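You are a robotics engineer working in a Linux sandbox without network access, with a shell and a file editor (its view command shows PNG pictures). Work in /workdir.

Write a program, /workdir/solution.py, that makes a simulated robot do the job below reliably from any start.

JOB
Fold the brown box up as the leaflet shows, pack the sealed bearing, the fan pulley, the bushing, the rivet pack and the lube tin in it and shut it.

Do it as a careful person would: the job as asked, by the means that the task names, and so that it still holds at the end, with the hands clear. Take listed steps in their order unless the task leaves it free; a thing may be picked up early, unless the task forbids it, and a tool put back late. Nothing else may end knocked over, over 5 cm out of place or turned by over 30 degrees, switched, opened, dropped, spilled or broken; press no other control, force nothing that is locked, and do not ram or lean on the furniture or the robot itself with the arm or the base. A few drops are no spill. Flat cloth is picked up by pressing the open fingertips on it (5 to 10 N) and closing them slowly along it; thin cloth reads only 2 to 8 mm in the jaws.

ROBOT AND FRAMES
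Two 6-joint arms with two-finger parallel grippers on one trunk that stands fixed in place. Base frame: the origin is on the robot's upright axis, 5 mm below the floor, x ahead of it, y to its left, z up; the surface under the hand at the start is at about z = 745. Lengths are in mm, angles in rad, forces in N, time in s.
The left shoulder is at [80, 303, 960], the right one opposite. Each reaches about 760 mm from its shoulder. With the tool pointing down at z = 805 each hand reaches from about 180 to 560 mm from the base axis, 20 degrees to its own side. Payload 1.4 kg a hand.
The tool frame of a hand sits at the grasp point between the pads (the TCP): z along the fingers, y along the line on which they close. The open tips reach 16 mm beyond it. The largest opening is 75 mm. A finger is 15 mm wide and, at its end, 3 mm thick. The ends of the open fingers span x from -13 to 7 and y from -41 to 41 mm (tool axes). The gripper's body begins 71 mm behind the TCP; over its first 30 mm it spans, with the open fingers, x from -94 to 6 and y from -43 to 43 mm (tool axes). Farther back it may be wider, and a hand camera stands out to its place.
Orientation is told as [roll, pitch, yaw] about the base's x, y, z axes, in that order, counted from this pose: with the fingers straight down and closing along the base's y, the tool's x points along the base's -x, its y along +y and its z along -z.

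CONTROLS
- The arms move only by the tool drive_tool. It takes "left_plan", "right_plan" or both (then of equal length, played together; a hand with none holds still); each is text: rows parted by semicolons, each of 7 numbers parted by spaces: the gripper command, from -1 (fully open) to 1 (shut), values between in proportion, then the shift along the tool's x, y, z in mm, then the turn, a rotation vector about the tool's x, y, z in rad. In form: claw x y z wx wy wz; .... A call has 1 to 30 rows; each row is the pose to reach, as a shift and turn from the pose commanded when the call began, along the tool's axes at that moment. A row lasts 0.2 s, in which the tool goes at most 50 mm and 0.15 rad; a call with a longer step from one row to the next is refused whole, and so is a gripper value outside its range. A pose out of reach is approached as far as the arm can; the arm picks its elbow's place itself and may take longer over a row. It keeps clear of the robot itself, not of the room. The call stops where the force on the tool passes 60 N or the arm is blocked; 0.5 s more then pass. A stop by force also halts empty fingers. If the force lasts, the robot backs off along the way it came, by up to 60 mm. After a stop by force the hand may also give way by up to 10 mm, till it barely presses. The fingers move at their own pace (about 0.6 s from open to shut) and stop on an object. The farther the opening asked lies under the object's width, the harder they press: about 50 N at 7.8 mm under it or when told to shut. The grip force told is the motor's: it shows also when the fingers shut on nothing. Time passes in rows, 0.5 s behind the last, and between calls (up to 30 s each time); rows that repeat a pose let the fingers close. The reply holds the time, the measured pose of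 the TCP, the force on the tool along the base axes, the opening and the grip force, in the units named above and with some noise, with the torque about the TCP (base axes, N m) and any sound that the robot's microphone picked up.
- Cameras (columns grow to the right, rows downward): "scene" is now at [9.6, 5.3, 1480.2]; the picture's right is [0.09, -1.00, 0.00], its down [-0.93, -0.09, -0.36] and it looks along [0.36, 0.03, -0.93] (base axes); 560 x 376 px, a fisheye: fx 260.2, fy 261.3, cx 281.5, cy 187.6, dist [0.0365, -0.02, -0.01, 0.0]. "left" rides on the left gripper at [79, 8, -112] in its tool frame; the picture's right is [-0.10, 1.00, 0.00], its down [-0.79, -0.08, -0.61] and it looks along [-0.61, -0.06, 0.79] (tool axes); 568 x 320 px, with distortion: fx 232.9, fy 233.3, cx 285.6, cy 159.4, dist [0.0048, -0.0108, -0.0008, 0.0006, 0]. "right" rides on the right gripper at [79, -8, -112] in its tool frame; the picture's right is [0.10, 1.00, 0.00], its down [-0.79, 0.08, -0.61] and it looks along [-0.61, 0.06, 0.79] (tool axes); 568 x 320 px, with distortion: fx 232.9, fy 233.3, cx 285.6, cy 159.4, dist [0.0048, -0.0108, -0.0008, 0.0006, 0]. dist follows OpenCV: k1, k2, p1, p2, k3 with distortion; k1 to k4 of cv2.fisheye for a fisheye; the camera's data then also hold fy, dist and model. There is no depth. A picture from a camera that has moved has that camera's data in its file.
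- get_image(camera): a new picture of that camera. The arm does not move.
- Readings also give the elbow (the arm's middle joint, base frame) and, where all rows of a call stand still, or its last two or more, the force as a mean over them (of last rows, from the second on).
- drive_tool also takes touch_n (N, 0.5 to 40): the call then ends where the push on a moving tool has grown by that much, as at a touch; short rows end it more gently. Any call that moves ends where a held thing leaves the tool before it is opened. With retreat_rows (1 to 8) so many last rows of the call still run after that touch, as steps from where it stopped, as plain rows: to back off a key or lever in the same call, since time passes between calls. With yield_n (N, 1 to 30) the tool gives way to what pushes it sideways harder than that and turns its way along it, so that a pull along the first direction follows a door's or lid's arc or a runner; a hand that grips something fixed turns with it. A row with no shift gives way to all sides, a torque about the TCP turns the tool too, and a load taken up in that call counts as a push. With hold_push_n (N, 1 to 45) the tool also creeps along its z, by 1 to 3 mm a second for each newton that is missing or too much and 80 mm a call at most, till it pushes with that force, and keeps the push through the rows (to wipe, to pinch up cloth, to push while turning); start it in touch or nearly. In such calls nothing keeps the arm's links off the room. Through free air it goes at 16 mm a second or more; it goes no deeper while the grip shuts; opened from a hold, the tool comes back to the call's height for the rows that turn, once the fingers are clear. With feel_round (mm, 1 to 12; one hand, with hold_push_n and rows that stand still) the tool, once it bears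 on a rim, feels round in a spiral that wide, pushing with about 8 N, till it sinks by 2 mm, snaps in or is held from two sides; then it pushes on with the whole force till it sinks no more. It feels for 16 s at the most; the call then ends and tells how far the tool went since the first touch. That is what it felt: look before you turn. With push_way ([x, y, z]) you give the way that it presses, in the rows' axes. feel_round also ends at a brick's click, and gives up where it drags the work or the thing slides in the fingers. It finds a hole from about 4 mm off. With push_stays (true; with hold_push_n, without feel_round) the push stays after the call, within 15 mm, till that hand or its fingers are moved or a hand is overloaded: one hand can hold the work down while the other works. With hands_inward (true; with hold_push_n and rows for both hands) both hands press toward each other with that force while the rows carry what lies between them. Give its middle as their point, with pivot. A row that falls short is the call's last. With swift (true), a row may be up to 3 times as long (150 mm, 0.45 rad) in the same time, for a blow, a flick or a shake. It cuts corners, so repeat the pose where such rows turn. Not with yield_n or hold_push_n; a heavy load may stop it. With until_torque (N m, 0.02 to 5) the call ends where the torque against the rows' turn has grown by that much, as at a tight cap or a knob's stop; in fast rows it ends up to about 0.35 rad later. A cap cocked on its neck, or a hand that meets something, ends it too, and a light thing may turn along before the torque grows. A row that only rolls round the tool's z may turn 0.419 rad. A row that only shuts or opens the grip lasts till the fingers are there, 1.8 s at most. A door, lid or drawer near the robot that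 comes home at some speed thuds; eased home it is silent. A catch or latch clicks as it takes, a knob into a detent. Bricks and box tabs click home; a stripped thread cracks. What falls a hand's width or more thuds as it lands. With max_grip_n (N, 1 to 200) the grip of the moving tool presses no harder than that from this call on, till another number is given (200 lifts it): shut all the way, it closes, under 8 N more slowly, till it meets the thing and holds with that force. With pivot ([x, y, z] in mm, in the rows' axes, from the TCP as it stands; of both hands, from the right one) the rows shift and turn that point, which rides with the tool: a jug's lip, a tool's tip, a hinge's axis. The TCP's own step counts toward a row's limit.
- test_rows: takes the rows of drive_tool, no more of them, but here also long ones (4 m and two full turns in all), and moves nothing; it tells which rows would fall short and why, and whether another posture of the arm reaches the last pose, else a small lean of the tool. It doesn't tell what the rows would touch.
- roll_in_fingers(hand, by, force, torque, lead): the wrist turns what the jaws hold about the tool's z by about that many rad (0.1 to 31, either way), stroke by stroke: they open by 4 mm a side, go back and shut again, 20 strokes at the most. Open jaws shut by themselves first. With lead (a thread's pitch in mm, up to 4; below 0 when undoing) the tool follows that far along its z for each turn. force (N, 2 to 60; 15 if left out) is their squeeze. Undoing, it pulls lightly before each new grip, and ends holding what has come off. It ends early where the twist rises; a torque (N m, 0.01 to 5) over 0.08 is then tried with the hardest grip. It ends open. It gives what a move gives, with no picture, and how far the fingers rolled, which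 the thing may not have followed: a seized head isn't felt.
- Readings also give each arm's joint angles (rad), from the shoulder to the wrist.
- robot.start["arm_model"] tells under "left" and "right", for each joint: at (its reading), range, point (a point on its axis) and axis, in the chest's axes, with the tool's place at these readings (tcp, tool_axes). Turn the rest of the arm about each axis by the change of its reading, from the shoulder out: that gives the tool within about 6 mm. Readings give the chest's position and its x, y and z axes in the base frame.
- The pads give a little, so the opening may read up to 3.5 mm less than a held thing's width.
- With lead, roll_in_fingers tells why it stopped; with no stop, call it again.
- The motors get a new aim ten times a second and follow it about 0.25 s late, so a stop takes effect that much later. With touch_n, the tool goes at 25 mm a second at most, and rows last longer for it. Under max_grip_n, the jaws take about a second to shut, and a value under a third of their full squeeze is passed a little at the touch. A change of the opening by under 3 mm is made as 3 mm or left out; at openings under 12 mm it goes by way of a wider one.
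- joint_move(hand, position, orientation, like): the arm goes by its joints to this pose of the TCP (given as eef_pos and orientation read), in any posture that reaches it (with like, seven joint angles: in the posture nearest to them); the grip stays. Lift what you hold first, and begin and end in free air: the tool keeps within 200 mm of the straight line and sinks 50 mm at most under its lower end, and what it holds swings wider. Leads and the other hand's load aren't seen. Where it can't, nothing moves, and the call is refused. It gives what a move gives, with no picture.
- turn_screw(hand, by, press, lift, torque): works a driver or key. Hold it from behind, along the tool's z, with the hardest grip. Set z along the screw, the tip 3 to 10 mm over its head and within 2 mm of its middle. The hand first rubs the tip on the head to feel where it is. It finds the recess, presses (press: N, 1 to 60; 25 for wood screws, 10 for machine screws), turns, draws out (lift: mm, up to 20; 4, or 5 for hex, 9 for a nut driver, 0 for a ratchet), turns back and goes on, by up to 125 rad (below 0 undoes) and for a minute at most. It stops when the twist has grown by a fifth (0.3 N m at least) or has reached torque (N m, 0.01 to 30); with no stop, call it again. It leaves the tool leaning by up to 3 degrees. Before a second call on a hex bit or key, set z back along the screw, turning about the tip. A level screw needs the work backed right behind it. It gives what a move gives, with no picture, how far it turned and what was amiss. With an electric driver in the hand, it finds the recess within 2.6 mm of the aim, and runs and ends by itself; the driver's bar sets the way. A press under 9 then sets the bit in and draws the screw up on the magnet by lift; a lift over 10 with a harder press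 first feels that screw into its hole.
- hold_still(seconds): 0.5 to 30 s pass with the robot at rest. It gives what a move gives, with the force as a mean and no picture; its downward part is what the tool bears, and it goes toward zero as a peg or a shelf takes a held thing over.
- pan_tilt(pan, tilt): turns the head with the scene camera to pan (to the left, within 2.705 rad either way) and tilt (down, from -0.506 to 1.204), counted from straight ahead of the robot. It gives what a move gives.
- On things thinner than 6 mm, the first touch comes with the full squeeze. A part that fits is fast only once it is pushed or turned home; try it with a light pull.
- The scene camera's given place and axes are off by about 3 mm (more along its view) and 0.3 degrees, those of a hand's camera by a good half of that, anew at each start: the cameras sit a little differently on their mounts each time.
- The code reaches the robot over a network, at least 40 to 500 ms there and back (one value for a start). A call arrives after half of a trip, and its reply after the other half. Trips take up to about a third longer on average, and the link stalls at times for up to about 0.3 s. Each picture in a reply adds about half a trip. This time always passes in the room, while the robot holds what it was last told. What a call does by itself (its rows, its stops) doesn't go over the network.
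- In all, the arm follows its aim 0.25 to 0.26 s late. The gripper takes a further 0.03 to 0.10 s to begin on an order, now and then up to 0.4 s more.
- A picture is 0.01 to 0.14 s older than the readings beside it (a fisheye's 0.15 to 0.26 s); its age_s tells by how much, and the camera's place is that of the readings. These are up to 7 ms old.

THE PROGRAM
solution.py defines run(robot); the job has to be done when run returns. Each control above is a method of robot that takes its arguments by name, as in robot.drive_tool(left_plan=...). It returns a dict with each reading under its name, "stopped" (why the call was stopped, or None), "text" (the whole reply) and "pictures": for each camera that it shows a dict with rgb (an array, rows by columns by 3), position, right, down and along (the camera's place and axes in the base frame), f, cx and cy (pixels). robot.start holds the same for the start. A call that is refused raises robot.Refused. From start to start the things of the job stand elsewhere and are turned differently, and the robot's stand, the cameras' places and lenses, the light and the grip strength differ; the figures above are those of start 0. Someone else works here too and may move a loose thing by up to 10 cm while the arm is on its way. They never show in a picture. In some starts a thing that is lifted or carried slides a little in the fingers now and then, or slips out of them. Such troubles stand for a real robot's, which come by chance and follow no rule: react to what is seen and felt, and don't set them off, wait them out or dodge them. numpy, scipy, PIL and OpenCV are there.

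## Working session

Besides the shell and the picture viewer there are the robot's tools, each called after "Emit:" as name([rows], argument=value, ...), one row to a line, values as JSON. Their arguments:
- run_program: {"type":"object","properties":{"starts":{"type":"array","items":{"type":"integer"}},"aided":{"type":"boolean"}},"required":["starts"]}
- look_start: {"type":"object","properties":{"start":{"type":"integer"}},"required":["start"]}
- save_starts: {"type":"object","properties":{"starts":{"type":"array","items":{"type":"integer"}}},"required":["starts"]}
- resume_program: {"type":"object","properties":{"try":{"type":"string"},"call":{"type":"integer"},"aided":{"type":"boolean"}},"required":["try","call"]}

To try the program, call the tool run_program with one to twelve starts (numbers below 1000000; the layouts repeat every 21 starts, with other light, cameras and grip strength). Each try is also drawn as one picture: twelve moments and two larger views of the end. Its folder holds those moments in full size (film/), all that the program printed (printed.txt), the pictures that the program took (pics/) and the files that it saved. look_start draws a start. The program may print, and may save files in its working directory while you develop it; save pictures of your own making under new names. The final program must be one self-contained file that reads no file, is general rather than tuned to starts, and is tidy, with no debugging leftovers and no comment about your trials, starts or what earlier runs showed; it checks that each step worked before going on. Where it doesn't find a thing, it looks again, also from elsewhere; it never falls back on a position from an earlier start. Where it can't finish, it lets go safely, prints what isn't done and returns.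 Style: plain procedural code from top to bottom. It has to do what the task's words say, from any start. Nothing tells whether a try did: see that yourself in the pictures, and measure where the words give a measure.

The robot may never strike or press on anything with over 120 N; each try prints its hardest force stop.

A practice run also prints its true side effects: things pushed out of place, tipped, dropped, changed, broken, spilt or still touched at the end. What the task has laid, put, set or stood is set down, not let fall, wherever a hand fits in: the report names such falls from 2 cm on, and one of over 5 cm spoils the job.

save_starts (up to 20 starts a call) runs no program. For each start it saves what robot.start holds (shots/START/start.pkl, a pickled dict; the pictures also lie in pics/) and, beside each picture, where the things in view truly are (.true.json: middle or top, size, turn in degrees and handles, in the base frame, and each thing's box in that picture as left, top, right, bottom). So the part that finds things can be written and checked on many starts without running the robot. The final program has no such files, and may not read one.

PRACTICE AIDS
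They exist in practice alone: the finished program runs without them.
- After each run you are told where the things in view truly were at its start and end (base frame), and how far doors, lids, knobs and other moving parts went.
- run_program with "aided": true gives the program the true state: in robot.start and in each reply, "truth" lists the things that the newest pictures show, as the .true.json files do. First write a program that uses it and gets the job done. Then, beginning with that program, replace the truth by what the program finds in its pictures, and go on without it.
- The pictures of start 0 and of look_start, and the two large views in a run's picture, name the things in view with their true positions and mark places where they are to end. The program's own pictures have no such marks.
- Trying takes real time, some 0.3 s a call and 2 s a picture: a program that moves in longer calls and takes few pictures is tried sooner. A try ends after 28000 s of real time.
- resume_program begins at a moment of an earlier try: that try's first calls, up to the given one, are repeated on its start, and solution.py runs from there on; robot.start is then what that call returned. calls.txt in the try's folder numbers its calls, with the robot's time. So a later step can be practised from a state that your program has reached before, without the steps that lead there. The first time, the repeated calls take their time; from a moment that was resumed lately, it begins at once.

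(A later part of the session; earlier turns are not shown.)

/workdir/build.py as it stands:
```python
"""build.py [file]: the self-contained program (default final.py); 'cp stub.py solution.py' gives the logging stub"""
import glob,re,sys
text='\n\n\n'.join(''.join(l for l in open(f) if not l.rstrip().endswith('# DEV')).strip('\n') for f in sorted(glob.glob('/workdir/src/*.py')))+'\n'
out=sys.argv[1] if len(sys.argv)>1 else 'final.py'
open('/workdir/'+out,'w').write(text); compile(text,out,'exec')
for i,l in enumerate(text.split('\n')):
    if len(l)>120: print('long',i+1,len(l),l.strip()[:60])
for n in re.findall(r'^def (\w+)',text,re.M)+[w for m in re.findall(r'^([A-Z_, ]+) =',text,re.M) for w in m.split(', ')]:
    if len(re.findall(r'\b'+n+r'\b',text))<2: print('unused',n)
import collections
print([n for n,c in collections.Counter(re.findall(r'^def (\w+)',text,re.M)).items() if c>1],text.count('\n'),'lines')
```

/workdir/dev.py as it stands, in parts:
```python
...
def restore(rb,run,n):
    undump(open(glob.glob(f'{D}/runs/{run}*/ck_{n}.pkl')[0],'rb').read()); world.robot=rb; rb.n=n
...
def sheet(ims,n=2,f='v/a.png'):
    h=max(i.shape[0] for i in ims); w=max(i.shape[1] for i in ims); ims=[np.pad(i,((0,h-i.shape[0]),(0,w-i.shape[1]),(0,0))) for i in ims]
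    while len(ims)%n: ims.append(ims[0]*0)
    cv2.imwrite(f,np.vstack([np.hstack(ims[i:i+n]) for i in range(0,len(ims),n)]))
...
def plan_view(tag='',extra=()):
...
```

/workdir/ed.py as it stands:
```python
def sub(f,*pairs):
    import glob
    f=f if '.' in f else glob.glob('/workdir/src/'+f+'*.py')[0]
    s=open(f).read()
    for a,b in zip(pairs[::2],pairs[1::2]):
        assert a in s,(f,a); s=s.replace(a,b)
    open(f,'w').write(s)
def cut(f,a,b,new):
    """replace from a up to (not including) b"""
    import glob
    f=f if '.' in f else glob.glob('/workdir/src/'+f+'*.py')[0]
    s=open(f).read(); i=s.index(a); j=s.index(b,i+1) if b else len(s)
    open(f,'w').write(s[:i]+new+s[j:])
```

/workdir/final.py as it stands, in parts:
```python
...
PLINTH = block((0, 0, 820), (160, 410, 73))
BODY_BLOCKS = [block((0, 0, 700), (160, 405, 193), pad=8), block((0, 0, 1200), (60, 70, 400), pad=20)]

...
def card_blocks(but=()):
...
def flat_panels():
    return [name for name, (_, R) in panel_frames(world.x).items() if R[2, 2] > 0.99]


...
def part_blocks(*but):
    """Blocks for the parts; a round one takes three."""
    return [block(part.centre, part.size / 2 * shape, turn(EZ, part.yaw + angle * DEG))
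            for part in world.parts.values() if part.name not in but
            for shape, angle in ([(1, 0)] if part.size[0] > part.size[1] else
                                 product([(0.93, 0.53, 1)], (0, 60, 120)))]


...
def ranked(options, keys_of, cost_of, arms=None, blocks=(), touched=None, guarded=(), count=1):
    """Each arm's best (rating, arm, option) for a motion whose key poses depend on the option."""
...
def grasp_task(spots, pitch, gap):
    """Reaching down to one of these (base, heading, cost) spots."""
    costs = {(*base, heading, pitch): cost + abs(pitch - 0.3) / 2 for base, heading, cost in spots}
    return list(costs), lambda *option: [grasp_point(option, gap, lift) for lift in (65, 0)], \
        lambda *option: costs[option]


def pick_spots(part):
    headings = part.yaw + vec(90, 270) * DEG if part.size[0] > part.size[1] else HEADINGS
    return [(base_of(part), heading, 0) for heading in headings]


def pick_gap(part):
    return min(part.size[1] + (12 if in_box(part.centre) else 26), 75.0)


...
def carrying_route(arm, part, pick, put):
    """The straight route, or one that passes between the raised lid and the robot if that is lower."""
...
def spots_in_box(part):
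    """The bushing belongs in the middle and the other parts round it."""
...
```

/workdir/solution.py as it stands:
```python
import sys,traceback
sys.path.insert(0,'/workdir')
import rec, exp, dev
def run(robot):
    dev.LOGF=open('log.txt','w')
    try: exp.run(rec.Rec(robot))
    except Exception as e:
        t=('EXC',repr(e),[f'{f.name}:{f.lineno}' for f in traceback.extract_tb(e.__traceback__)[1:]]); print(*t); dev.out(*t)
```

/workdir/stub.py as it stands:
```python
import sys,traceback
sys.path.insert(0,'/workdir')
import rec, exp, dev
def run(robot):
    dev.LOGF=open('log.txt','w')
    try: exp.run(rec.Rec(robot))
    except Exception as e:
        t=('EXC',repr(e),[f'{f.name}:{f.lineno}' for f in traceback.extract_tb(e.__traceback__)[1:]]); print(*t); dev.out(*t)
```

```bash
cd /workdir && python - <<'E'
from ed import *
sub('d_room','(160, 405, 193)','(160, 422, 193)')
sub('build.py',"r'^([A-Z_, ]+) ='","r'^([A-Z][A-Z_, ]+) ='")
E
cat dry.py | head -80; timeout 500 python dry.py 7 | tail -5
```

```text
"""kinematic dry run of the whole job on a layout: catches coding and planning errors"""
import sys,time,traceback,pickle,numpy as np,copy
import dev
from dev import *
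class Fake:
    n=0;t=0;note={}
    class Refused(Exception):pass
def send(arms,commands,**o):
    Fake.n+=1;Fake.t+=len(commands)*.2+.9
    for k,a in enumerate(arms):
        a.command,a.gap=commands[-1,k,:6],commands[-1,k,6]; a.q=getattr(a,'_read',a.command); a.read_p=chain(a,a.q)[0]
        near=[p.size[1] for p in world.parts.values() if norm(p.centre-tool_pose(a)[0])<25]+([a.load.size[1]] if a.load else [])
        a.read_gap=max([a.gap,9*(angle_of('front wall')>.6)]+near); a.read_grip=10
    return len(commands)
pc=dev.plan_commands
def plan(arm,*a):
    p=pc(arm,*a); arm._read=p.read; return p
def nop(*a,**k): return [0]
rh=dev.lock_hem
def roll(*a): rh(*a); world.locked=True
def setup(i):
    dev.plan_commands=plan; dev.send_rows=send
    for f in('call','show','look','take_view','scan_table','checkpoint','hem_state'): setattr(dev,f,nop)
    dev.look_for=lambda a,p,r:copy.copy(p); dev.lock_hem=roll
    undump(open(f'worlds/{i}.pkl','rb').read()); world.robot=Fake(); world.unmovable=set(); world.last={}
    s=np.sign(np.cos(world.x[69])); world.front_arm=world.arms[int(s>0)]; world.work_pose=vec(435,-120*s,(90-93*s)*DEG)
    for a in world.arms: a.q=a.command=REST_JOINTS.copy(); a.aim=here(a); a.limits[1,0]=-.58
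if __name__=='__main__':
  verbose='-v' in sys.argv
  for i in [a for a in sys.argv[1:] if a[0]!='-']:
    setup(int(i)); Fake.n=0; o=[]; t0=time.time()
    def lg(*a):
        if verbose: out(*a)
        elif a[0]=='plan': o.append('%s%.1f'%(a[2],a[-1]))
        elif a[0]=='slide': o.append('@%d,%d,%d'%tuple(a[1]))
        elif a[0] in('park','pack'): o.append(a[0]+':'+a[1][0]+a[2]+('' if a[0]=='park' or in_box(a[4][:3]) else '~'))
        elif a[0]=='carry' and a[1]>95: o.append('^%d'%a[1])
        elif a[0]=='choose' and 'draw' in a[1]: o.append('drag')
    dev.log=lg; dev.print=lambda *a:(o.append('!'+a[0]) if '!'+a[0] not in o else 0) if not verbose else print(*a)
    try:
        if '-p' in sys.argv: undump(open(f'worlds/{i}_fold_lid.pkl','rb').read())
        for f in (fold_tray,fold_front,fold_lid,pack_parts,shut_box)[3*('-p' in sys.argv):]: f(); o.append('|'); open(f'worlds/{i}_{f.__name__}.pkl','wb').write(dump())
    except Exception as e: o.append('EXC %r %s'%(e,[f'{f.name}:{f.lineno}' for f in traceback.extract_tb(e.__traceback__)[-3:]] if not isinstance(e,Failed) else ''))
    print(i,*o,'calls',Fake.n,'cpu %d'%(time.time()-t0),flush=True)
7 r1.0 EXC TypeError('list indices must be integers or slices, not str') ['fold_panel:105', 'pinch:92', 'wait:62'] calls 32 cpu 1
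```

```bash
cd /workdir && sed -i "s/'checkpoint','hem_state')/'checkpoint','hem_state','wait')/" dry.py && timeout 500 python dry.py 7 | tail -5
```

```text
7 r1.0 @410,-120,-3 park:rl r0.6 r1.0 r1.0 r0.4 l0.8 @385,-80,6 l0.7 @385,-120,-3 r0.7 | @435,-120,-3 r1.0 r0.8 r0.7 | l0.9 @410,-80,-3 l0.7 l1.0 l0.5 l-0.3 | @450,-120,-3 pack:br pack:rl ^121 pack:ll pack:fr pack:sr | | calls 418 cpu 102
```

Emit:
run_program(starts=[33,43,35,36,37,38,41], aided=true)

```text
start 33: the program ran to its end; ended at 1481 s after 727 calls; force stops 0; side effects: none; picture: runs/067_start33/film.png
truly, at the start (base frame, mm): brown box middle [493.0, -16.0, 743.0], turned -3.0 degrees; sealed bearing middle [505.0, -449.0, 749.0], turned 55.0 degrees; brown box inside top [494.0, -14.0, 744.0], turned -3.0 degrees; fan pulley middle [439.0, -295.0, 751.0], turned -106.0 degrees; bushing middle [341.0, -214.0, 750.0], turned -82.0 degrees; rivet pack middle [702.0, 296.0, 752.0], turned -25.0 degrees; lube tin middle [451.0, 383.0, 751.0], turned 164.0 degrees; brown box left front ear middle [362.0, -126.0, 743.0], turned to -0.0 degrees (shut 90.0, open 0.0); brown box inner wall middle [484.0, -186.0, 743.0], turned to 0.0 degrees (shut 90.0, open 0.0); brown box wall top middle [485.0, -159.0, 743.0], turned to -0.0 degrees (shut 90.0, open 0.0); brown box front wall middle [487.0, -131.0, 743.0], turned to -0.0 degrees (shut 90.0, open 0.0); brown box left side middle [368.0, -9.0, 743.0], turned to 0.0 degrees (shut 90.0, open 0.0); brown box left lid wing middle [391.0, 220.0, 743.0], turned to 0.0 degrees (shut 90.0, open 0.0); brown box lid flap middle [512.0, 316.0, 743.0], turned to 0.0 degrees (shut 90.0, open 0.0); brown box right front ear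 middle [612.0, -140.0, 743.0], turned to -0.0 degrees (shut 90.0, open 0.0); brown box left back ear middle [375.0, 106.0, 743.0], turned to 0.0 degrees (shut 90.0, open 0.0)
truly, at the end (base frame, mm): brown box middle [403.0, -119.0, 743.0], turned -3.0 degrees; sealed bearing middle [505.0, -449.0, 749.0], turned 55.0 degrees; brown box inside top [403.0, -117.0, 744.0], turned -3.0 degrees; fan pulley middle [371.0, -471.0, 751.0], turned -105.0 degrees; rivet pack middle [362.0, -143.0, 755.0], turned -90.0 degrees; lube tin middle [390.0, 226.0, 751.0], turned 168.0 degrees; brown box wall top middle [399.0, -207.0, 791.0], turned to 83.0 degrees (shut 90.0, open 0.0); brown box front wall middle [398.0, -211.0, 767.0], turned to 89.4 degrees (shut 90.0, open 0.0); brown box left side middle [301.0, -114.0, 767.0], turned to 88.9 degrees (shut 90.0, open 0.0); brown box inner wall middle [399.0, -204.0, 768.0], turned to 96.1 degrees (shut 90.0, open 0.0); brown box lid flap middle [413.0, 111.0, 929.0], turned to 55.7 degrees (shut 90.0, open 0.0); brown box left lid wing middle [313.0, 54.0, 857.0], turned to 88.1 degrees (shut 90.0, open 0.0); brown box lid middle [411.0, 62.0, 842.0], turned to 9.2 degrees (shut 90.0, open 0.0); brown box left back ear middle [332.0, -28.0, 767.0], turned to 91.2 degrees (shut 90.0, open 0.0); brown box right side middle [504.0, -124.0, 767.0], turned to 88.8 degrees (shut 90.0, open 0.0); brown box back wall middle [408.0, -10.0, 759.0], turned to 42.0 degrees (shut 90.0, open 0.0)
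truly, parts that move: brown box left front ear turns from 90 (shut) to 0 (open) degrees: -0 at the start, -10.6 to 137.7 on the way, 89.6 at the end; brown box inner wall turns from 90 (shut) to 0 (open) degrees: 0 at the start, -0.1 to 123 on the way, 96.1 at the end; brown box wall top turns from 90 (shut) to 0 (open) degrees: -0 at the start, -0.1 to 84.5 on the way, 83 at the end; brown box front wall turns from 90 (shut) to 0 (open) degrees: -0 at the start, -0.1 to 91.2 on the way, 89.4 at the end; brown box left side turns from 90 (shut) to 0 (open) degrees: 0 at the start, 0 to 139.6 on the way, 88.9 at the end; brown box left lid wing turns from 90 (shut) to 0 (open) degrees: 0 at the start, 0 to 149 on the way, 88.1 at the end; brown box lid flap turns from 90 (shut) to 0 (open) degrees: 0 at the start, 0 to 96.2 on the way, 55.7 at the end; brown box right front ear turns from 90 (shut) to 0 (open) degrees: -0 at the start, -5 to 142.4 on the way, 89.6 at the end
pack the bushing: there is no room to move the bushing
Stopped, could not pack the lube tin. Not done: packing the parts, shutting the box.

start 43: the program ran to its end; ended at 1587 s after 718 calls; force stops 0; side effects: none; picture: runs/067_start43/film.png
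truly, at the start (base frame, mm): brown box middle [468.0, -57.0, 733.0], turned 175.0 degrees; brown box inside top [468.0, -58.0, 735.0], turned 175.0 degrees; fan pulley middle [220.0, -195.0, 743.0], turned -76.0 degrees; bushing middle [302.0, -420.0, 740.0], turned 161.0 degrees; rivet pack middle [491.0, 331.0, 743.0], turned -155.0 degrees; lube tin middle [322.0, 203.0, 742.0], turned -17.0 degrees; brown box right lid wing middle [334.0, -276.0, 733.0], turned to 0.0 degrees (shut 90.0, open 0.0); brown box right back ear middle [334.0, -161.0, 733.0], turned to 0.0 degrees (shut 90.0, open 0.0); brown box lid middle [450.0, -282.0, 733.0], turned to 0.0 degrees (shut 90.0, open 0.0); brown box back wall middle [459.0, -172.0, 733.0], turned to -0.0 degrees (shut 90.0, open 0.0); brown box right side middle [343.0, -46.0, 733.0], turned to 0.0 degrees (shut 90.0, open 0.0); brown box lid flap middle [441.0, -388.0, 733.0], turned to 0.0 degrees (shut 90.0, open 0.0); brown box left lid wing middle [565.0, -295.0, 733.0], turned to 0.0 degrees (shut 90.0, open 0.0); brown box left back ear middle [584.0, -182.0, 733.0], turned to 0.0 degrees (shut 90.0, open 0.0); brown box right front ear middle [353.0, 71.0, 733.0], turned to -0.0 degrees (shut 90.0, open 0.0); brown box left side middle [594.0, -67.0, 733.0], turned to 0.0 degrees (shut 90.0, open 0.0)
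truly, at the end (base frame, mm): brown box middle [433.0, 127.0, 733.0], turned -180.0 degrees; brown box right lid wing middle [337.0, 124.0, 768.0], turned to 91.6 degrees (shut 90.0, open 0.0); brown box right side middle [331.0, 126.0, 758.0], turned to 88.8 degrees (shut 90.0, open 0.0); brown box wall top middle [433.0, 215.0, 782.0], turned to 76.5 degrees (shut 90.0, open 0.0); brown box front wall middle [433.0, 218.0, 758.0], turned to 89.6 degrees (shut 90.0, open 0.0); brown box lid middle [433.0, 120.0, 787.0], turned to 88.1 degrees (shut 90.0, open 0.0); brown box right back ear middle [358.0, 38.0, 758.0], turned to 90.5 degrees (shut 90.0, open 0.0); brown box back wall middle [434.0, 34.0, 758.0], turned to 88.3 degrees (shut 90.0, open 0.0)
truly, parts that move: brown box right lid wing turns from 90 (shut) to 0 (open) degrees: 0 at the start, 0 to 154.4 on the way, 91.6 at the end; brown box right back ear turns from 90 (shut) to 0 (open) degrees: 0 at the start, -0.1 to 154.6 on the way, 90.5 at the end; brown box lid turns from 90 (shut) to 0 (open) degrees: 0 at the start, -1.4 to 88.1 on the way, 88.1 at the end; brown box back wall turns from 90 (shut) to 0 (open) degrees: -0 at the start, -0.3 to 90.7 on the way, 88.3 at the end; brown box right side turns from 90 (shut) to 0 (open) degrees: 0 at the start, 0 to 138.4 on the way, 88.8 at the end; brown box lid flap turns from 90 (shut) to 0 (open) degrees: 0 at the start, 0 to 124.2 on the way, 90.8 at the end; brown box left lid wing turns from 90 (shut) to 0 (open) degrees: 0 at the start, 0 to 159.7 on the way, 94.8 at the end; brown box left back ear turns from 90 (shut) to 0 (open) degrees: 0 at the start, -8.3 to 159.6 on the way, 92.7 at the end
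pack the bushing: a move was cut short: stopped in row 30 (right hand): the held thing left the tool; the commanded pose is now the measured one

start 35: the program ran to its end; ended at 1577 s after 752 calls; force stops 0; side effects: none; picture: runs/067_start35/film.png
truly, at the start (base frame, mm): brown box middle [414.0, -57.0, 746.0], turned -10.0 degrees; sealed bearing middle [583.0, -299.0, 753.0], turned 73.0 degrees; brown box inside top [414.0, -56.0, 748.0], turned -10.0 degrees; fan pulley middle [381.0, -401.0, 757.0], turned 43.0 degrees; bushing middle [356.0, -303.0, 753.0], turned 131.0 degrees; rivet pack middle [449.0, 434.0, 756.0], turned -156.0 degrees; lube tin middle [623.0, 288.0, 756.0], turned 139.0 degrees; brown box left lid wing middle [341.0, 189.0, 746.0], turned to 0.0 degrees (shut 90.0, open 0.0); brown box lid flap middle [473.0, 270.0, 746.0], turned to 0.0 degrees (shut 90.0, open 0.0); brown box lid middle [454.0, 165.0, 746.0], turned to 0.0 degrees (shut 90.0, open 0.0); brown box inner wall middle [384.0, -225.0, 746.0], turned to 0.0 degrees (shut 90.0, open 0.0); brown box left back ear middle [311.0, 78.0, 746.0], turned to 0.0 degrees (shut 90.0, open 0.0); brown box wall top middle [388.0, -198.0, 746.0], turned to -0.0 degrees (shut 90.0, open 0.0); brown box left front ear middle [269.0, -151.0, 746.0], turned to -0.0 degrees (shut 90.0, open 0.0); brown box front wall middle [393.0, -171.0, 746.0], turned to -0.0 degrees (shut 90.0, open 0.0); brown box right lid wing middle [568.0, 148.0, 746.0], turned to 0.0 degrees (shut 90.0, open 0.0)
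truly, at the end (base frame, mm): brown box left side middle [360.0, -137.0, 771.0], turned to 90.1 degrees (shut 90.0, open 0.0); brown box left lid wing middle [366.0, -134.0, 779.0], turned to 94.9 degrees (shut 90.0, open 0.0); brown box wall top middle [461.0, -227.0, 795.0], turned to 79.8 degrees (shut 90.0, open 0.0); brown box front wall middle [461.0, -230.0, 771.0], turned to 89.5 degrees (shut 90.0, open 0.0); brown box inner wall middle [461.0, -223.0, 772.0], turned to 99.2 degrees (shut 90.0, open 0.0); brown box lid middle [462.0, -131.0, 798.0], turned to 90.7 degrees (shut 90.0, open 0.0); brown box left back ear middle [388.0, -49.0, 770.0], turned to 89.4 degrees (shut 90.0, open 0.0); brown box back wall middle [463.0, -46.0, 771.0], turned to 87.2 degrees (shut 90.0, open 0.0)
truly, parts that move: brown box left lid wing turns from 90 (shut) to 0 (open) degrees: 0 at the start, 0 to 160.2 on the way, 94.9 at the end; brown box lid flap turns from 90 (shut) to 0 (open) degrees: 0 at the start, 0 to 119.7 on the way, 88.5 at the end; brown box lid turns from 90 (shut) to 0 (open) degrees: 0 at the start, -0.6 to 94.5 on the way, 90.7 at the end; brown box inner wall turns from 90 (shut) to 0 (open) degrees: 0 at the start, 0 to 118.2 on the way, 99.2 at the end; brown box left back ear turns from 90 (shut) to 0 (open) degrees: 0 at the start, -19.1 to 152.2 on the way, 89.4 at the end; brown box wall top turns from 90 (shut) to 0 (open) degrees: -0 at the start, -0.2 to 80.9 on the way, 79.8 at the end; brown box left front ear turns from 90 (shut) to 0 (open) degrees: -0 at the start, -19.2 to 138.2 on the way, 89.6 at the end; brown box front wall turns from 90 (shut) to 0 (open) degrees: -0 at the start, -0.4 to 90.8 on the way, 89.5 at the end

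start 36: the program ran to its end; ended at 1459 s after 663 calls; force stops 0; side effects: none; picture: runs/067_start36/film.png
truly, at the start (base frame, mm): brown box middle [367.0, -94.0, 750.0], turned 7.0 degrees; sealed bearing middle [460.0, -346.0, 756.0], turned -154.0 degrees; brown box inside top [366.0, -92.0, 751.0], turned 7.0 degrees; fan pulley middle [272.0, -416.0, 760.0], turned -136.0 degrees; bushing middle [373.0, -340.0, 757.0], turned -68.0 degrees; rivet pack middle [647.0, 275.0, 759.0], turned 47.0 degrees; lube tin middle [457.0, 294.0, 758.0], turned 128.0 degrees; brown box lid flap middle [327.0, 236.0, 750.0], turned to 0.0 degrees (shut 90.0, open 0.0); brown box wall top middle [383.0, -236.0, 750.0], turned to -0.0 degrees (shut 90.0, open 0.0); brown box left front ear middle [256.0, -225.0, 750.0], turned to -0.0 degrees (shut 90.0, open 0.0); brown box front wall middle [380.0, -209.0, 750.0], turned to -0.0 degrees (shut 90.0, open 0.0); brown box inner wall middle [386.0, -263.0, 750.0], turned to 0.0 degrees (shut 90.0, open 0.0); brown box left side middle [242.0, -109.0, 750.0], turned to 0.0 degrees (shut 90.0, open 0.0); brown box right front ear middle [505.0, -196.0, 750.0], turned to -0.0 degrees (shut 90.0, open 0.0); brown box lid middle [340.0, 131.0, 750.0], turned to 0.0 degrees (shut 90.0, open 0.0); brown box right side middle [491.0, -79.0, 750.0], turned to 0.0 degrees (shut 90.0, open 0.0)
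truly, at the end (base frame, mm): brown box middle [412.0, -104.0, 750.0], turned -1.0 degrees; sealed bearing middle [460.0, -346.0, 756.0], turned -154.0 degrees; brown box inside top [412.0, -102.0, 751.0], turned -1.0 degrees; fan pulley middle [272.0, -416.0, 760.0], turned -136.0 degrees; bushing middle [367.0, -473.0, 757.0], turned -115.0 degrees; rivet pack middle [647.0, 275.0, 759.0], turned 47.0 degrees; lube tin middle [441.0, 426.0, 758.0], turned -82.0 degrees; brown box lid flap middle [416.0, 126.0, 935.0], turned to 56.5 degrees (shut 90.0, open 0.0); brown box left lid wing middle [319.0, 66.0, 864.0], turned to 93.0 degrees (shut 90.0, open 0.0); brown box wall top middle [411.0, -193.0, 798.0], turned to 78.2 degrees (shut 90.0, open 0.0); brown box left side middle [310.0, -103.0, 774.0], turned to 88.7 degrees (shut 90.0, open 0.0); brown box front wall middle [411.0, -196.0, 774.0], turned to 89.5 degrees (shut 90.0, open 0.0); brown box inner wall middle [411.0, -189.0, 776.0], turned to 100.7 degrees (shut 90.0, open 0.0); brown box lid middle [415.0, 78.0, 849.0], turned to 8.9 degrees (shut 90.0, open 0.0); brown box left back ear middle [338.0, -15.0, 774.0], turned to 90.2 degrees (shut 90.0, open 0.0); brown box right lid wing middle [511.0, 64.0, 864.0], turned to 93.3 degrees (shut 90.0, open 0.0)
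truly, parts that move: brown box lid flap turns from 90 (shut) to 0 (open) degrees: 0 at the start, 0 to 97.3 on the way, 56.5 at the end; brown box wall top turns from 90 (shut) to 0 (open) degrees: -0 at the start, -8.7 to 80 on the way, 78.2 at the end; brown box left front ear turns from 90 (shut) to 0 (open) degrees: -0 at the start, -8.7 to 140.1 on the way, 89.6 at the end; brown box front wall turns from 90 (shut) to 0 (open) degrees: -0 at the start, -0.2 to 92.7 on the way, 89.5 at the end; brown box inner wall turns from 90 (shut) to 0 (open) degrees: 0 at the start, 0 to 127.6 on the way, 100.7 at the end; brown box left side turns from 90 (shut) to 0 (open) degrees: 0 at the start, 0 to 138.7 on the way, 88.7 at the end; brown box right front ear turns from 90 (shut) to 0 (open) degrees: -0 at the start, -7.5 to 144.6 on the way, 89.6 at the end; brown box lid turns from 90 (shut) to 0 (open) degrees: 0 at the start, -0.5 to 22.5 on the way, 8.9 at the end
pack the bushing: there is no room to move the bushing
pack the bushing: there is no room to move the bushing
pack the bushing: there is no room to move the bushing
pack the bushing: there is no room to move the bushing
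pack the bushing: there is no room to move the bushing
pack the bushing: there is no room to move the bushing
pack the bushing: there is no room to move the bushing
pack the bushing: there is no room to move the bushing
pack the bushing: there is no room to move the bushing
Stopped, could not pack the bushing. Not done: packing the parts, shutting the box.

start 37: the program ran to its end; ended at 1715 s after 760 calls; force stops 0; side effects: none; picture: runs/067_start37/film.png
truly, at the start (base frame, mm): brown box middle [512.0, 13.0, 734.0], turned 27.0 degrees; sealed bearing middle [700.0, -257.0, 741.0], turned -170.0 degrees; brown box inside top [512.0, 15.0, 736.0], turned 27.0 degrees; fan pulley middle [507.0, -357.0, 745.0], turned -145.0 degrees; bushing middle [426.0, -291.0, 741.0], turned -45.0 degrees; rivet pack middle [436.0, 385.0, 744.0], turned -50.0 degrees; lube tin middle [309.0, 417.0, 742.0], turned 56.0 degrees; brown box left front ear middle [454.0, -148.0, 734.0], turned to -0.0 degrees (shut 90.0, open 0.0); brown box left side middle [400.0, -44.0, 734.0], turned to 0.0 degrees (shut 90.0, open 0.0); brown box left lid wing middle [305.0, 165.0, 734.0], turned to 0.0 degrees (shut 90.0, open 0.0); brown box left back ear middle [348.0, 59.0, 734.0], turned to 0.0 degrees (shut 90.0, open 0.0); brown box front wall middle [565.0, -90.0, 734.0], turned to -0.0 degrees (shut 90.0, open 0.0); brown box lid middle [410.0, 215.0, 734.0], turned to 0.0 degrees (shut 90.0, open 0.0); brown box wall top middle [577.0, -114.0, 734.0], turned to -0.0 degrees (shut 90.0, open 0.0); brown box inner wall middle [590.0, -138.0, 734.0], turned to 0.0 degrees (shut 90.0, open 0.0); brown box back wall middle [460.0, 116.0, 734.0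], turned to -0.0 degrees (shut 90.0, open 0.0)
truly, at the end (base frame, mm): brown box middle [432.0, -114.0, 734.0], turned -3.0 degrees; brown box wall top middle [427.0, -202.0, 783.0], turned to 87.2 degrees (shut 90.0, open 0.0); brown box left lid wing middle [335.0, -105.0, 767.0], turned to 91.5 degrees (shut 90.0, open 0.0); brown box left side middle [330.0, -108.0, 758.0], turned to 89.5 degrees (shut 90.0, open 0.0); brown box lid flap middle [427.0, -194.0, 769.0], turned to 88.6 degrees (shut 90.0, open 0.0); brown box front wall middle [427.0, -205.0, 758.0], turned to 89.4 degrees (shut 90.0, open 0.0); brown box inner wall middle [427.0, -198.0, 759.0], turned to 91.9 degrees (shut 90.0, open 0.0); brown box lid middle [432.0, -106.0, 786.0], turned to 90.5 degrees (shut 90.0, open 0.0); brown box left back ear middle [361.0, -21.0, 759.0], turned to 89.6 degrees (shut 90.0, open 0.0); brown box back wall middle [436.0, -21.0, 758.0], turned to 87.2 degrees (shut 90.0, open 0.0); brown box right side middle [533.0, -119.0, 758.0], turned to 89.4 degrees (shut 90.0, open 0.0)
truly, parts that move: brown box left front ear turns from 90 (shut) to 0 (open) degrees: -0 at the start, -18.3 to 135.2 on the way, 89.6 at the end; brown box left side turns from 90 (shut) to 0 (open) degrees: 0 at the start, 0 to 142.7 on the way, 89.5 at the end; brown box left lid wing turns from 90 (shut) to 0 (open) degrees: 0 at the start, 0 to 154.4 on the way, 91.5 at the end; brown box left back ear turns from 90 (shut) to 0 (open) degrees: 0 at the start, -4.6 to 153.4 on the way, 89.6 at the end; brown box front wall turns from 90 (shut) to 0 (open) degrees: -0 at the start, -0.1 to 90.5 on the way, 89.4 at the end; brown box lid turns from 90 (shut) to 0 (open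) degrees: 0 at the start, -0.6 to 91.7 on the way, 90.5 at the end; brown box wall top turns from 90 (shut) to 0 (open) degrees: -0 at the start, -2.3 to 89.2 on the way, 87.2 at the end; brown box inner wall turns from 90 (shut) to 0 (open) degrees: 0 at the start, -0.1 to 130.4 on the way, 91.9 at the end
shut the lid: a move was cut short: stopped in row 1 (left hand): the arm was blocked (hand on something outside); the commanded pose is now the measured one

start 38: the program ran to its end; ended at 1167 s after 540 calls; force stops 0; side effects: none; picture: runs/067_start38/film.png
truly, at the start (base frame, mm): brown box middle [438.0, -299.0, 742.0], turned 16.0 degrees; sealed bearing middle [358.0, -518.0, 748.0], turned 142.0 degrees; brown box inside top [438.0, -298.0, 743.0], turned 16.0 degrees; fan pulley middle [461.0, -628.0, 751.0], turned -119.0 degrees; bushing middle [343.0, -665.0, 748.0], turned 103.0 degrees; rivet pack middle [411.0, 143.0, 751.0], turned -78.0 degrees; lube tin middle [651.0, 29.0, 751.0], turned -42.0 degrees; brown box left side middle [318.0, -334.0, 742.0], turned to 0.0 degrees (shut 90.0, open 0.0); brown box left back ear middle [286.0, -224.0, 742.0], turned to 0.0 degrees (shut 90.0, open 0.0); brown box left front ear middle [351.0, -447.0, 742.0], turned to -0.0 degrees (shut 90.0, open 0.0); brown box back wall middle [406.0, -188.0, 742.0], turned to -0.0 degrees (shut 90.0, open 0.0); brown box front wall middle [471.0, -410.0, 742.0], turned to -0.0 degrees (shut 90.0, open 0.0); brown box wall top middle [478.0, -437.0, 742.0], turned to -0.0 degrees (shut 90.0, open 0.0); brown box left lid wing middle [263.0, -111.0, 742.0], turned to 0.0 degrees (shut 90.0, open 0.0); brown box inner wall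 middle [486.0, -462.0, 742.0], turned to 0.0 degrees (shut 90.0, open 0.0); brown box lid middle [375.0, -82.0, 742.0], turned to -0.0 degrees (shut 90.0, open 0.0)
truly, at the end (base frame, mm): brown box middle [422.0, -125.0, 742.0], turned -1.0 degrees; sealed bearing middle [358.0, -518.0, 748.0], turned 142.0 degrees; brown box inside top [422.0, -124.0, 743.0], turned -1.0 degrees; fan pulley middle [461.0, -628.0, 751.0], turned -119.0 degrees; bushing middle [343.0, -665.0, 748.0], turned 103.0 degrees; rivet pack middle [544.0, 313.0, 751.0], turned 0.0 degrees; lube tin middle [651.0, 29.0, 751.0], turned -42.0 degrees; brown box wall top middle [420.0, -214.0, 790.0], turned to 79.8 degrees (shut 90.0, open 0.0); brown box left side middle [320.0, -123.0, 766.0], turned to 88.7 degrees (shut 90.0, open 0.0); brown box front wall middle [420.0, -217.0, 766.0], turned to 89.5 degrees (shut 90.0, open 0.0); brown box inner wall middle [420.0, -210.0, 767.0], turned to 99.2 degrees (shut 90.0, open 0.0); brown box left lid wing middle [332.0, 106.0, 760.0], turned to 94.6 degrees (shut 90.0, open 0.0); brown box lid flap middle [430.0, 207.0, 742.0], turned to 0.1 degrees (shut 90.0, open 0.0); brown box left back ear middle [350.0, -36.0, 766.0], turned to 90.9 degrees (shut 90.0, open 0.0); brown box lid middle [428.0, 101.0, 742.0], turned to 0.0 degrees (shut 90.0, open 0.0); brown box right side middle [524.0, -128.0, 766.0], turned to 88.7 degrees (shut 90.0, open 0.0)
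truly, parts that move: brown box left side turns from 90 (shut) to 0 (open) degrees: 0 at the start, 0 to 137.1 on the way, 88.7 at the end; brown box left back ear turns from 90 (shut) to 0 (open) degrees: 0 at the start, -5.4 to 155 on the way, 90.9 at the end; brown box left front ear turns from 90 (shut) to 0 (open) degrees: -0 at the start, -5.5 to 138.5 on the way, 89.6 at the end; brown box back wall turns from 90 (shut) to 0 (open) degrees: -0 at the start, -0.3 to 1.5 on the way, -0 at the end; brown box front wall turns from 90 (shut) to 0 (open) degrees: -0 at the start, -0.1 to 90.8 on the way, 89.5 at the end; brown box wall top turns from 90 (shut) to 0 (open) degrees: -0 at the start, -1.2 to 81.3 on the way, 79.8 at the end; brown box left lid wing turns from 90 (shut) to 0 (open) degrees: 0 at the start, 0 to 158.1 on the way, 94.6 at the end; brown box inner wall turns from 90 (shut) to 0 (open) degrees: 0 at the start, 0 to 122.9 on the way, 99.2 at the end
fold the right back ear: the bushing is not where it was seen
Stopped, could not fold the left wing. Not done: folding the back wall and lid, packing the parts, shutting the box.

start 41: the program ran to its end; ended at 1350 s after 626 calls; force stops 0; side effects: none; picture: runs/067_start41/film.png
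truly, at the start (base frame, mm): brown box middle [446.0, -77.0, 733.0], turned -16.0 degrees; sealed bearing middle [590.0, -348.0, 739.0], turned 0.0 degrees; brown box inside top [447.0, -75.0, 734.0], turned -16.0 degrees; fan pulley middle [488.0, -402.0, 741.0], turned 29.0 degrees; bushing middle [575.0, -461.0, 739.0], turned 166.0 degrees; lube tin middle [743.0, 182.0, 741.0], turned -9.0 degrees; brown box left back ear middle [357.0, 68.0, 733.0], turned to 0.0 degrees (shut 90.0, open 0.0); brown box left side middle [325.0, -43.0, 733.0], turned to 0.0 degrees (shut 90.0, open 0.0); brown box left lid wing middle [397.0, 175.0, 733.0], turned to 0.0 degrees (shut 90.0, open 0.0); brown box left front ear middle [293.0, -156.0, 733.0], turned to -0.0 degrees (shut 90.0, open 0.0); brown box back wall middle [478.0, 34.0, 733.0], turned to -0.0 degrees (shut 90.0, open 0.0); brown box lid middle [508.0, 141.0, 733.0], turned to 0.0 degrees (shut 90.0, open 0.0); brown box front wall middle [414.0, -188.0, 733.0], turned to -0.0 degrees (shut 90.0, open 0.0); brown box wall top middle [407.0, -215.0, 733.0], turned to -0.0 degrees (shut 90.0, open 0.0); brown box inner wall middle [400.0, -240.0, 733.0], turned to 0.0 degrees (shut 90.0, open 0.0); brown box right back ear middle [598.0, 0.0, 733.0], turned to 0.0 degrees (shut 90.0, open 0.0)
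truly, at the end (base frame, mm): brown box middle [437.0, -83.0, 733.0], turned -4.0 degrees; sealed bearing middle [590.0, -348.0, 739.0], turned 0.0 degrees; brown box inside top [437.0, -82.0, 734.0], turned -4.0 degrees; fan pulley middle [488.0, -402.0, 741.0], turned 29.0 degrees; bushing middle [435.0, -79.0, 742.0], turned -61.0 degrees; rivet pack middle [637.0, 283.0, 742.0], turned -73.0 degrees; lube tin middle [391.0, -101.0, 744.0], turned 6.0 degrees; brown box left lid wing middle [353.0, 101.0, 840.0], turned to 92.5 degrees (shut 90.0, open 0.0); brown box lid flap middle [454.0, 162.0, 906.0], turned to 56.1 degrees (shut 90.0, open 0.0); brown box wall top middle [431.0, -172.0, 781.0], turned to 80.2 degrees (shut 90.0, open 0.0); brown box front wall middle [431.0, -175.0, 757.0], turned to 89.5 degrees (shut 90.0, open 0.0); brown box inner wall middle [432.0, -168.0, 758.0], turned to 98.9 degrees (shut 90.0, open 0.0); brown box left side middle [336.0, -77.0, 757.0], turned to 90.2 degrees (shut 90.0, open 0.0); brown box lid middle [450.0, 106.0, 825.0], turned to 5.3 degrees (shut 90.0, open 0.0); brown box left back ear middle [369.0, 9.0, 756.0], turned to 90.4 degrees (shut 90.0, open 0.0); brown box right lid wing middle [544.0, 88.0, 840.0], turned to 94.9 degrees (shut 90.0, open 0.0)
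truly, parts that move: brown box left back ear turns from 90 (shut) to 0 (open) degrees: 0 at the start, -14 to 153.7 on the way, 90.4 at the end; brown box left side turns from 90 (shut) to 0 (open) degrees: 0 at the start, 0 to 141.2 on the way, 90.2 at the end; brown box left lid wing turns from 90 (shut) to 0 (open) degrees: 0 at the start, 0 to 155.8 on the way, 92.5 at the end; brown box left front ear turns from 90 (shut) to 0 (open) degrees: -0 at the start, -14 to 141.1 on the way, 89.6 at the end; brown box back wall turns from 90 (shut) to 0 (open) degrees: -0 at the start, -0.1 to 55.2 on the way, 39.9 at the end; brown box lid turns from 90 (shut) to 0 (open) degrees: 0 at the start, -0.7 to 17.8 on the way, 5.3 at the end; brown box front wall turns from 90 (shut) to 0 (open) degrees: -0 at the start, -0.1 to 90.6 on the way, 89.5 at the end; brown box wall top turns from 90 (shut) to 0 (open) degrees: -0 at the start, -1.3 to 81.7 on the way, 80.2 at the end
pack the rivet pack: the rivet pack is not where it was seen
Stopped, not found: rivet pack. Not done: packing the parts, shutting the box.
```

```bash
cd /workdir && cat > brief.py <<'E'
"""brief.py RUN: one compact line per start"""
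import sys,glob,re
for d in sorted(sum([glob.glob(f'runs/{a}*') for a in sys.argv[1:]],[])):
    o=[];last=None;n=0
    for l in open(d+'/log.txt'):
        w=l.split()
        if not w: continue
        if w[0]=='pinch': n+=1
        if w[0]=='##':
            if n: o.append('x%d'%n); n=0
            k=''.join(x[0] for x in w[2:-1] if x!='the'); o.append((k if k!=last else '+')+w[1]); last=k
        elif w[0]=='slide': o.append('@')
        elif w[0]=='park': o.append('park')
        elif w[0]=='hook': o.append('hook')
        elif w[0]=='POOR': o.append('POOR')
        elif w[0]=='carry' and float(w[1])>100: o.append('^%d'%float(w[1]))
        elif w[0]=='CUT': o.append('CUT:'+(re.findall("left the tool|body|other arm|blocked|force|out of reach",l) or ['?'])[-1].split()[-1])
        elif w[0] in('TROUBLE','EXC'): t='!'+' '.join(w[1:])[:34]+'!'; o+=[t] if t not in o[-3:] else ['!']
    print(d[5:],*o)
E
python brief.py 067
```

```text
067_start33 fls47 x6 frs109 @ park park x5 flfe201 frfe220 flbe239 +257 frbe275 +293 liw311 x1 ffw328 liw351 flw376 x4 frw419 x4 ff462 x3 ll496 rbw516 @ pb532 !there is no room to move the bushi! prp535 hook +543 ^281 plt565 +583 +601 +619 +637 +655 +673 +691 +709 e727
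067_start35 fls53 x6 +112 x1 frs129 @ park x6 flfe214 frfe233 flbe252 +270 frbe288 @ +316 @ liw344 @ x1 ffw371 liw394 @ flw428 x4 +469 x1 frw486 x4 ff529 @ x3 ll573 @ rbw603 pb619 prp638 plt661 ^221 psb684 pfp702 sl720 e752
067_start36 frs56 x6 fls115 @ park @ x7 flfe218 @ park frfe262 flbe281 +299 frbe317 +335 liw353 x1 ffw370 liw393 +435 +454 flw476 x4 frw521 x4 ff566 x3 ll600 rbw620 pb636 !there is no room to move the bushi! +639 ! +642 !there is no room to move the bushi! +645 ! +648 !there is no room to move the bushi! +651 ! +654 !there is no room to move the bushi! +657 ! +660 !there is no room to move the bushi! e663
067_start37 fls56 x7 frs123 @ park x5 flfe199 frfe218 flbe237 @ +265 frbe283 @ +311 @ liw339 x1 ffw356 liw379 @ CUT:tool flw418 x3 frw453 x4 ff496 x3 ll530 @ rbw560 park pb594 prp613 ^171 plt636 ^121 psb658 pfp677 sl696 CUT:arm CUT:arm !a move was cut short: stopped in r! +728 e760
067_start38 fls52 x6 frs111 @ park x5 flfe187 @ frfe216 flbe235 +253 frbe271 @ park !the bushing is not where it was se! +285 @ +313 @ liw341 @ x1 ffw368 liw391 CUT:tool flw420 x3 +455 x1 +472 x1 +489 x1 +506 x1 +523 x1 e540
067_start41 fls47 x6 frs106 @ x5 flfe167 frfe186 flbe205 +223 frbe241 @ +269 @ liw297 @ x1 ffw324 liw347 CUT:tool flw375 x4 frw418 @ x3 ff463 x3 ll497 @ rbw527 pb543 plt562 hook +570 ^171 prp592 !the rivet pack is not where it was! e626
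067_start43 frs54 x6 fls113 @ park park x6 flfe212 frfe231 flbe250 +268 frbe286 +304 liw322 x1 ffw339 liw362 flw387 x3 frw422 x4 ff465 x3 ll499 rbw519 @ POOR +545 pb561 CUT:tool !a move was cut short: stopped in r! +582 ^170 psb602 ^221 pfp624 ^170 POOR prp647 plt668 sl686 POOR e718
```

```bash
cd /workdir && L(){ sed -n "/^## $2 /,/^## $3 /p" runs/$1/log.txt | cut -c1-170; }; L 067_start33 516 601; echo; L 067_start38 271 285;  L 067_start38 420 489; echo; L 067_start41 527 626; echo; L 067_start37 696 760; L 067_start36 620 639
```

```text
## 516 raise the back wall t1060
slide [435. -120. -3.]
plan raise the back wall l [0.0,-1.6,0.0] [0.0,-40.0,3.1,0.6] -0.29
L532 0.94 B40 Lid11
## 532 pack the bushing t1131
TROUBLE there is no room to move the bushing
L535 0.94 Fl56 Lw85(88)
## 535 pack the rivet pack t1131
choose draw the rivet pack nearer l [120.0,3.1,1.0,1.3] 0.34
see rivet pack 0.72 [-1.5 -3.5] 40.0 err [6. -6.]
 hook tip 335,432,13 F 0,0,2 I=96
L543 0.94 @405,-123,-2 err3,-4,1,1
## 543 pack the rivet pack t1158
carry 281.4608901577683 2.93
pack rivet pack l [590.5 290.5 742.6 7.4 0.4] [366. -149.4 745.6 0. 0.4]
see rivet pack 0.75 [1.5 -1.5] 40.0 err [5. -5.]
 at tip 161,422,-2 F 1,-1,7 B=42 Fl=56 Lid=9
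see rivet pack 0.66 [4.5 -1. ] 40.0 err [10. -6.]
miss [7.2 -1. -0. ]
width 41.4
 put tip -39,-19,3 F 0,1,4 
see rivet pack 0.76 [1. 1.] 40.0 err [4. -3.]
L565 0.95 B40
## 565 pack the lube tin t1205
carry 38.26654653634273 4.17
pack lube tin l [454. 378.5 742.6 0. 0.3] [400. 225. 742.6 0. 0.3]
see lube tin 0.73 [2.5 4. ] 46.0 err [6. -0.]
 at tip 27,514,-3 F -1,0,2 
see lube tin 0.55 [1. -1.] 46.0 err [6. -2.]
miss [2.3 -0.6 -0. ]
width 50.0
 put tip -25,356,-2 F 0,-1,4 
see lube tin 0.74 [-1.5 0. ] 50.0 err [5. -0.]
## 583 pack the lube tin t1236
carry 38.26654653634273 4.17
pack lube tin l [393. 222.5 742.6 0. 0.3] [400. 225. 742.6 0. 0.3]
see lube tin 0.71 [2.5 1.5] 46.0 err [6. -2.]
 at tip -28,355,-2 F 0,0,8 
see lube tin 0.53 [1. 1.5] 46.0 err [6. -0.]
miss [2. 0.3 -0. ]
width 50.0
 put tip -25,355,-2 F 0,1,7 
see lube tin 0.74 [-1.5 2.5] 50.0 err [6. 0.]
## 601 pack the lube tin t1267

## 271 fold the right back ear t581
slide [410. -240. -3.]
carry 86.26654653634273 3.07
park bushing r [367.7 -45. 743.3 1.6 0.3] [250. -600. 743.3 0. 0.3]
see bushing 0.23 [-6. 7.5] 41.0 err [19. 628.]
see bushing 0.25 [36.5 -63.5] 35.0 err [61. 556.]
TROUBLE the bushing is not where it was seen
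L280 0.96 Rs83(80) Lw-4(0) Rw5
saw bushing [343. -662.] 0.75
## 285 fold the right back ear t612
## 420 fold the left wing t909
plan fold the left wing l [0.0,-1.0,0.3] [] 0.93
 edge [62.7,60.4,15.1] tip -73,244,-2 F -8,0,33 Lfe=90 Ls=89 Lw=27
 pinch 28 [62.7,51.3] want 48 tip -77,243,2 F -4,1,25 Lw=52
L433 0.84 Lw21(24)
 pinch 30 [63.1,38.4] want 80 tip -73,241,2 F -2,1,21 Lw=92
L441 0.84 Lw40(44)
 pinch 37 [62.3,13.7] want 160 tip -67,242,2 F -4,-1,25 Lw=155
L451 0.82 Lw67(92) err4,4,3,1
## 455 fold the left wing t977
plan fold the left wing l [0.0,-1.0,0.3] [] 0.93
 pinch 48 [52.4,18.6] want 160 tip -55,243,2 F -3,-1,26 Lw=158
L468 0.78 Lw59(95)
## 472 fold the left wing t1015
plan fold the left wing l [0.0,-1.0,0.3] [] 0.93
 pinch 47 [52.1,18.2] want 160 tip -56,243,2 F -3,1,25 box=(427,-125,742,-2,0)
L485 0.79 Lw55(95)
## 489 fold the left wing t1052

## 527 raise the back wall t1099
plan raise the back wall l [0.0,-0.5,-0.2] [0.0,-40.0,3.1,0.6] 0.05
L532 0.71 @435,-62,-3 err0,14,2,0
L543 0.93 B36 Lid12(6) @438,-78,-2 err3,-2,2,1
## 543 pack the bushing t1172
carry 89.45850487631253 4.1
pack bushing r [578. -461. 734. 0.8 0.4] [438.4 -69. 737. 3.1 0.4]
see bushing 0.79 [2.5 0. ] 35.0 err [6. 0.]
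 at tip 152,-374,0 F 0,1,6 F=90 Fl=56 I=99 Lid=6 box=(435,-76,733,-3,0)
see bushing 0.67 [0. -1.] 35.0 err [6. -1.]
miss [2.1 0.6 -0. ]
width 34.1
 put tip -3,-1,2 F 0,-2,6 B=42
see bushing 0.38 [0.5 0. ] 35.0 err [2. -1.]
## 562 pack the lube tin t1210
choose draw the lube tin nearer l [120.0,3.4,1.2,-1.3] -0.66
see lube tin 0.38 [-8. -2.5] 46.0 err [-6. -2.]
 hook tip 324,284,15 F -2,0,3 
L570 0.87 B36(40)
## 570 pack the lube tin t1234
carry 171.17820393671718 2.36
pack lube tin l [632.2 152.5 734. 1. 0.6] [395.6 -105.5 737. 1.3 0.6]
see lube tin 0.60 [-0.5 2.5] 46.0 err [-2. 2.]
 at tip 167,250,-4 F -1,1,5 B=40 box=(438,-81,733,-4,0)
see lube tin 0.52 [5.5 -2. ] 46.0 err [3. 0.]
miss [8.9 -3. -0. ]
width 45.6
 put tip -49,-24,0 F -1,1,3 
see lube tin 0.48 [-6.5 3.5] 46.0 err [-3. 2.]
L592 0.85 @441,-85,-3
## 592 pack the rivet pack t1279
choose draw the rivet pack nearer l [120.0,3.4,0.7,0.0] 0.6
see rivet pack 0.17 [8.5 1. ] 43.0 err [10. -0.]
see rivet pack 0.18 [26.5 4.5] 37.0 err [28. 3.]
TROUBLE the rivet pack is not where it was seen
L601 0.93 Fl54 Rw91(95)
## 626 end t1349

## 696 shut the lid t1584
plan shut [0. -1. 0.3] [0. -1. 0.]
L701 0.74
L705 0.78 B85(91) Lid65(62) @437,-84,-3 err0,-9,7,0
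 on tip -6,-108,97 F 3,2,0 B=90 Lid=70
L710 0.82 Lid74(70)
 f tip 1,-103,102 F -2,0,-1 Lid=68
 b tip 2,105,48 F -5,7,3 
CUT left hand out of reach,approached as far as the arm can ['row 10 (row 10: the arm would meet the other arm; short by 4.0 mm and 0.017 rad)']
 f tip -1,-78,77 F 1,-8,4 Fl=120 Lid=71
 b tip -1,89,47 F -4,12,5 
CUT stopped in row 1 (left hand): the arm was blocked (hand on something outside); the commanded pose is now the measured one ['row 1 (row 1: the arm would meet the other
TROUBLE a move was cut short: stopped in row 1 (left hand): the arm was blocked (hand on something outside); the commanded pose is now the measured one
L728 0.94 Lbe88 B41(50) Lid53(43) Fl57(66) Lw54(92) @437,-100,-2 err1,-6,7,0
## 728 shut the lid t1641
plan shut [0. -1. 0.3] [0. -1. 0.]
L737 0.76 B84 Lid75(71)
 on tip -9,-111,98 F 4,1,1 B=87 Fl=66 Lid=74 box=(436,-95,734,-2,0)
L742 0.83 @432,-100,-2 err-4,-5,7,0
 f tip 3,-107,100 F 0,1,0 B=90 Lid=68
 b tip 2,100,46 F -4,5,2 
 f tip -1,-80,78 F 2,-8,4 Fl=121 Lid=70
 b tip 0,86,47 F -1,13,5 
 f tip -1,-83,52 F 0,-6,2 Lid=80
 b tip 0,86,47 F -1,11,7 
 f tip -2,-92,58 F -3,-5,15 B=87 Fl=95 Lid=87 box=(433,-110,734,-3,0)
 b tip 1,87,45 F 5,1,4 
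 f tip 3,-105,110 F 0,0,-1 B=90 Fl=89 Lid=92
 b tip 1,81,43 F -4,4,2 
L760 0.94 B87 Lid90 Fl55(89) @434,-115,-3 err2,-1,7,0
## 760 end t1713
## 620 raise the back wall t1342
plan raise the back wall l [0.0,-0.5,0.0] [0.0,-40.0,3.1,0.6] -0.22
L625 0.89 @418,-101,-1 err6,3,3,0
L636 0.95 B36 Lid16(9) @419,-109,-1 err7,-5,3,0
## 636 pack the bushing t1415
TROUBLE there is no room to move the bushing
L639 0.95 Rw91
## 639 pack the bushing t1415
```

```bash
cd /workdir && cat > t5.py <<'E'
import dev
from dev import *
class B: n=0
ims=[]
for run,n,name in(('067_start36',636,'bushing'),('067_start33',532,'bushing'),('067_start33',583,'lube tin')):
    restore(B,run,n); part=world.parts[name]; spots=spots_in_box(part); print(run,len(spots),part.centre,len(world.walls))
    blocks=part_blocks(part.name)+card_blocks(flat_panels())
    for pitch in GRASP_PITCHES[2:7]:
        a=ranked(*grasp_task(pick_spots(part), pitch, pick_gap(part)), blocks=blocks); b=ranked(*grasp_task(spots, pitch, part.size[1]+2), blocks=blocks) if spots else []
        print(round(pitch/DEG),[(x[1].hand[0],round(float(x[0]),1)) for x in a],[(x[1].hand[0],round(float(x[0]),1)) for x in b],[carrying_route(x[1],part,x[2],y[2])[0] for x in a for y in b if x[1] is y[1]])
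    ims.append(plan_view(run))
sheet(ims,3)
E
python t5.py
```

```text
067_start36 216 [346.7 -33.  759.8] 2
-10 [] [('r', 2.6), ('l', 2.2)] []
5 [] [('r', 2.9)] []
15 [] [('r', 3.0), ('l', 2.2)] []
25 [] [('l', 2.9), ('r', 2.9)] []
34 [] [('l', 2.9), ('r', 2.9)] []
067_start33 216 [341.  -48.  751.1] 2
-10 [] [('r', 2.6), ('l', 2.1)] []
5 [] [('r', 2.9)] []
15 [] [('r', 3.0), ('l', 2.3)] []
25 [] [('l', 2.9), ('r', 2.9)] []
34 [] [('l', 2.9), ('r', 2.9)] []
067_start33 336 [393.  222.5 752.6] 2
-10 [('l', 2.8)] [('r', 2.5), ('l', 2.0)] [inf]
5 [('l', 2.9)] [('r', 2.6)] []
15 [('l', 3.0)] [('r', 2.7), ('l', 1.9)] [inf]
25 [('l', 2.9)] [('r', 2.8), ('l', 2.1)] [inf]
34 [('l', 2.9), ('r', 2.0)] [('r', 2.5), ('l', 2.4)] [inf, inf]
```

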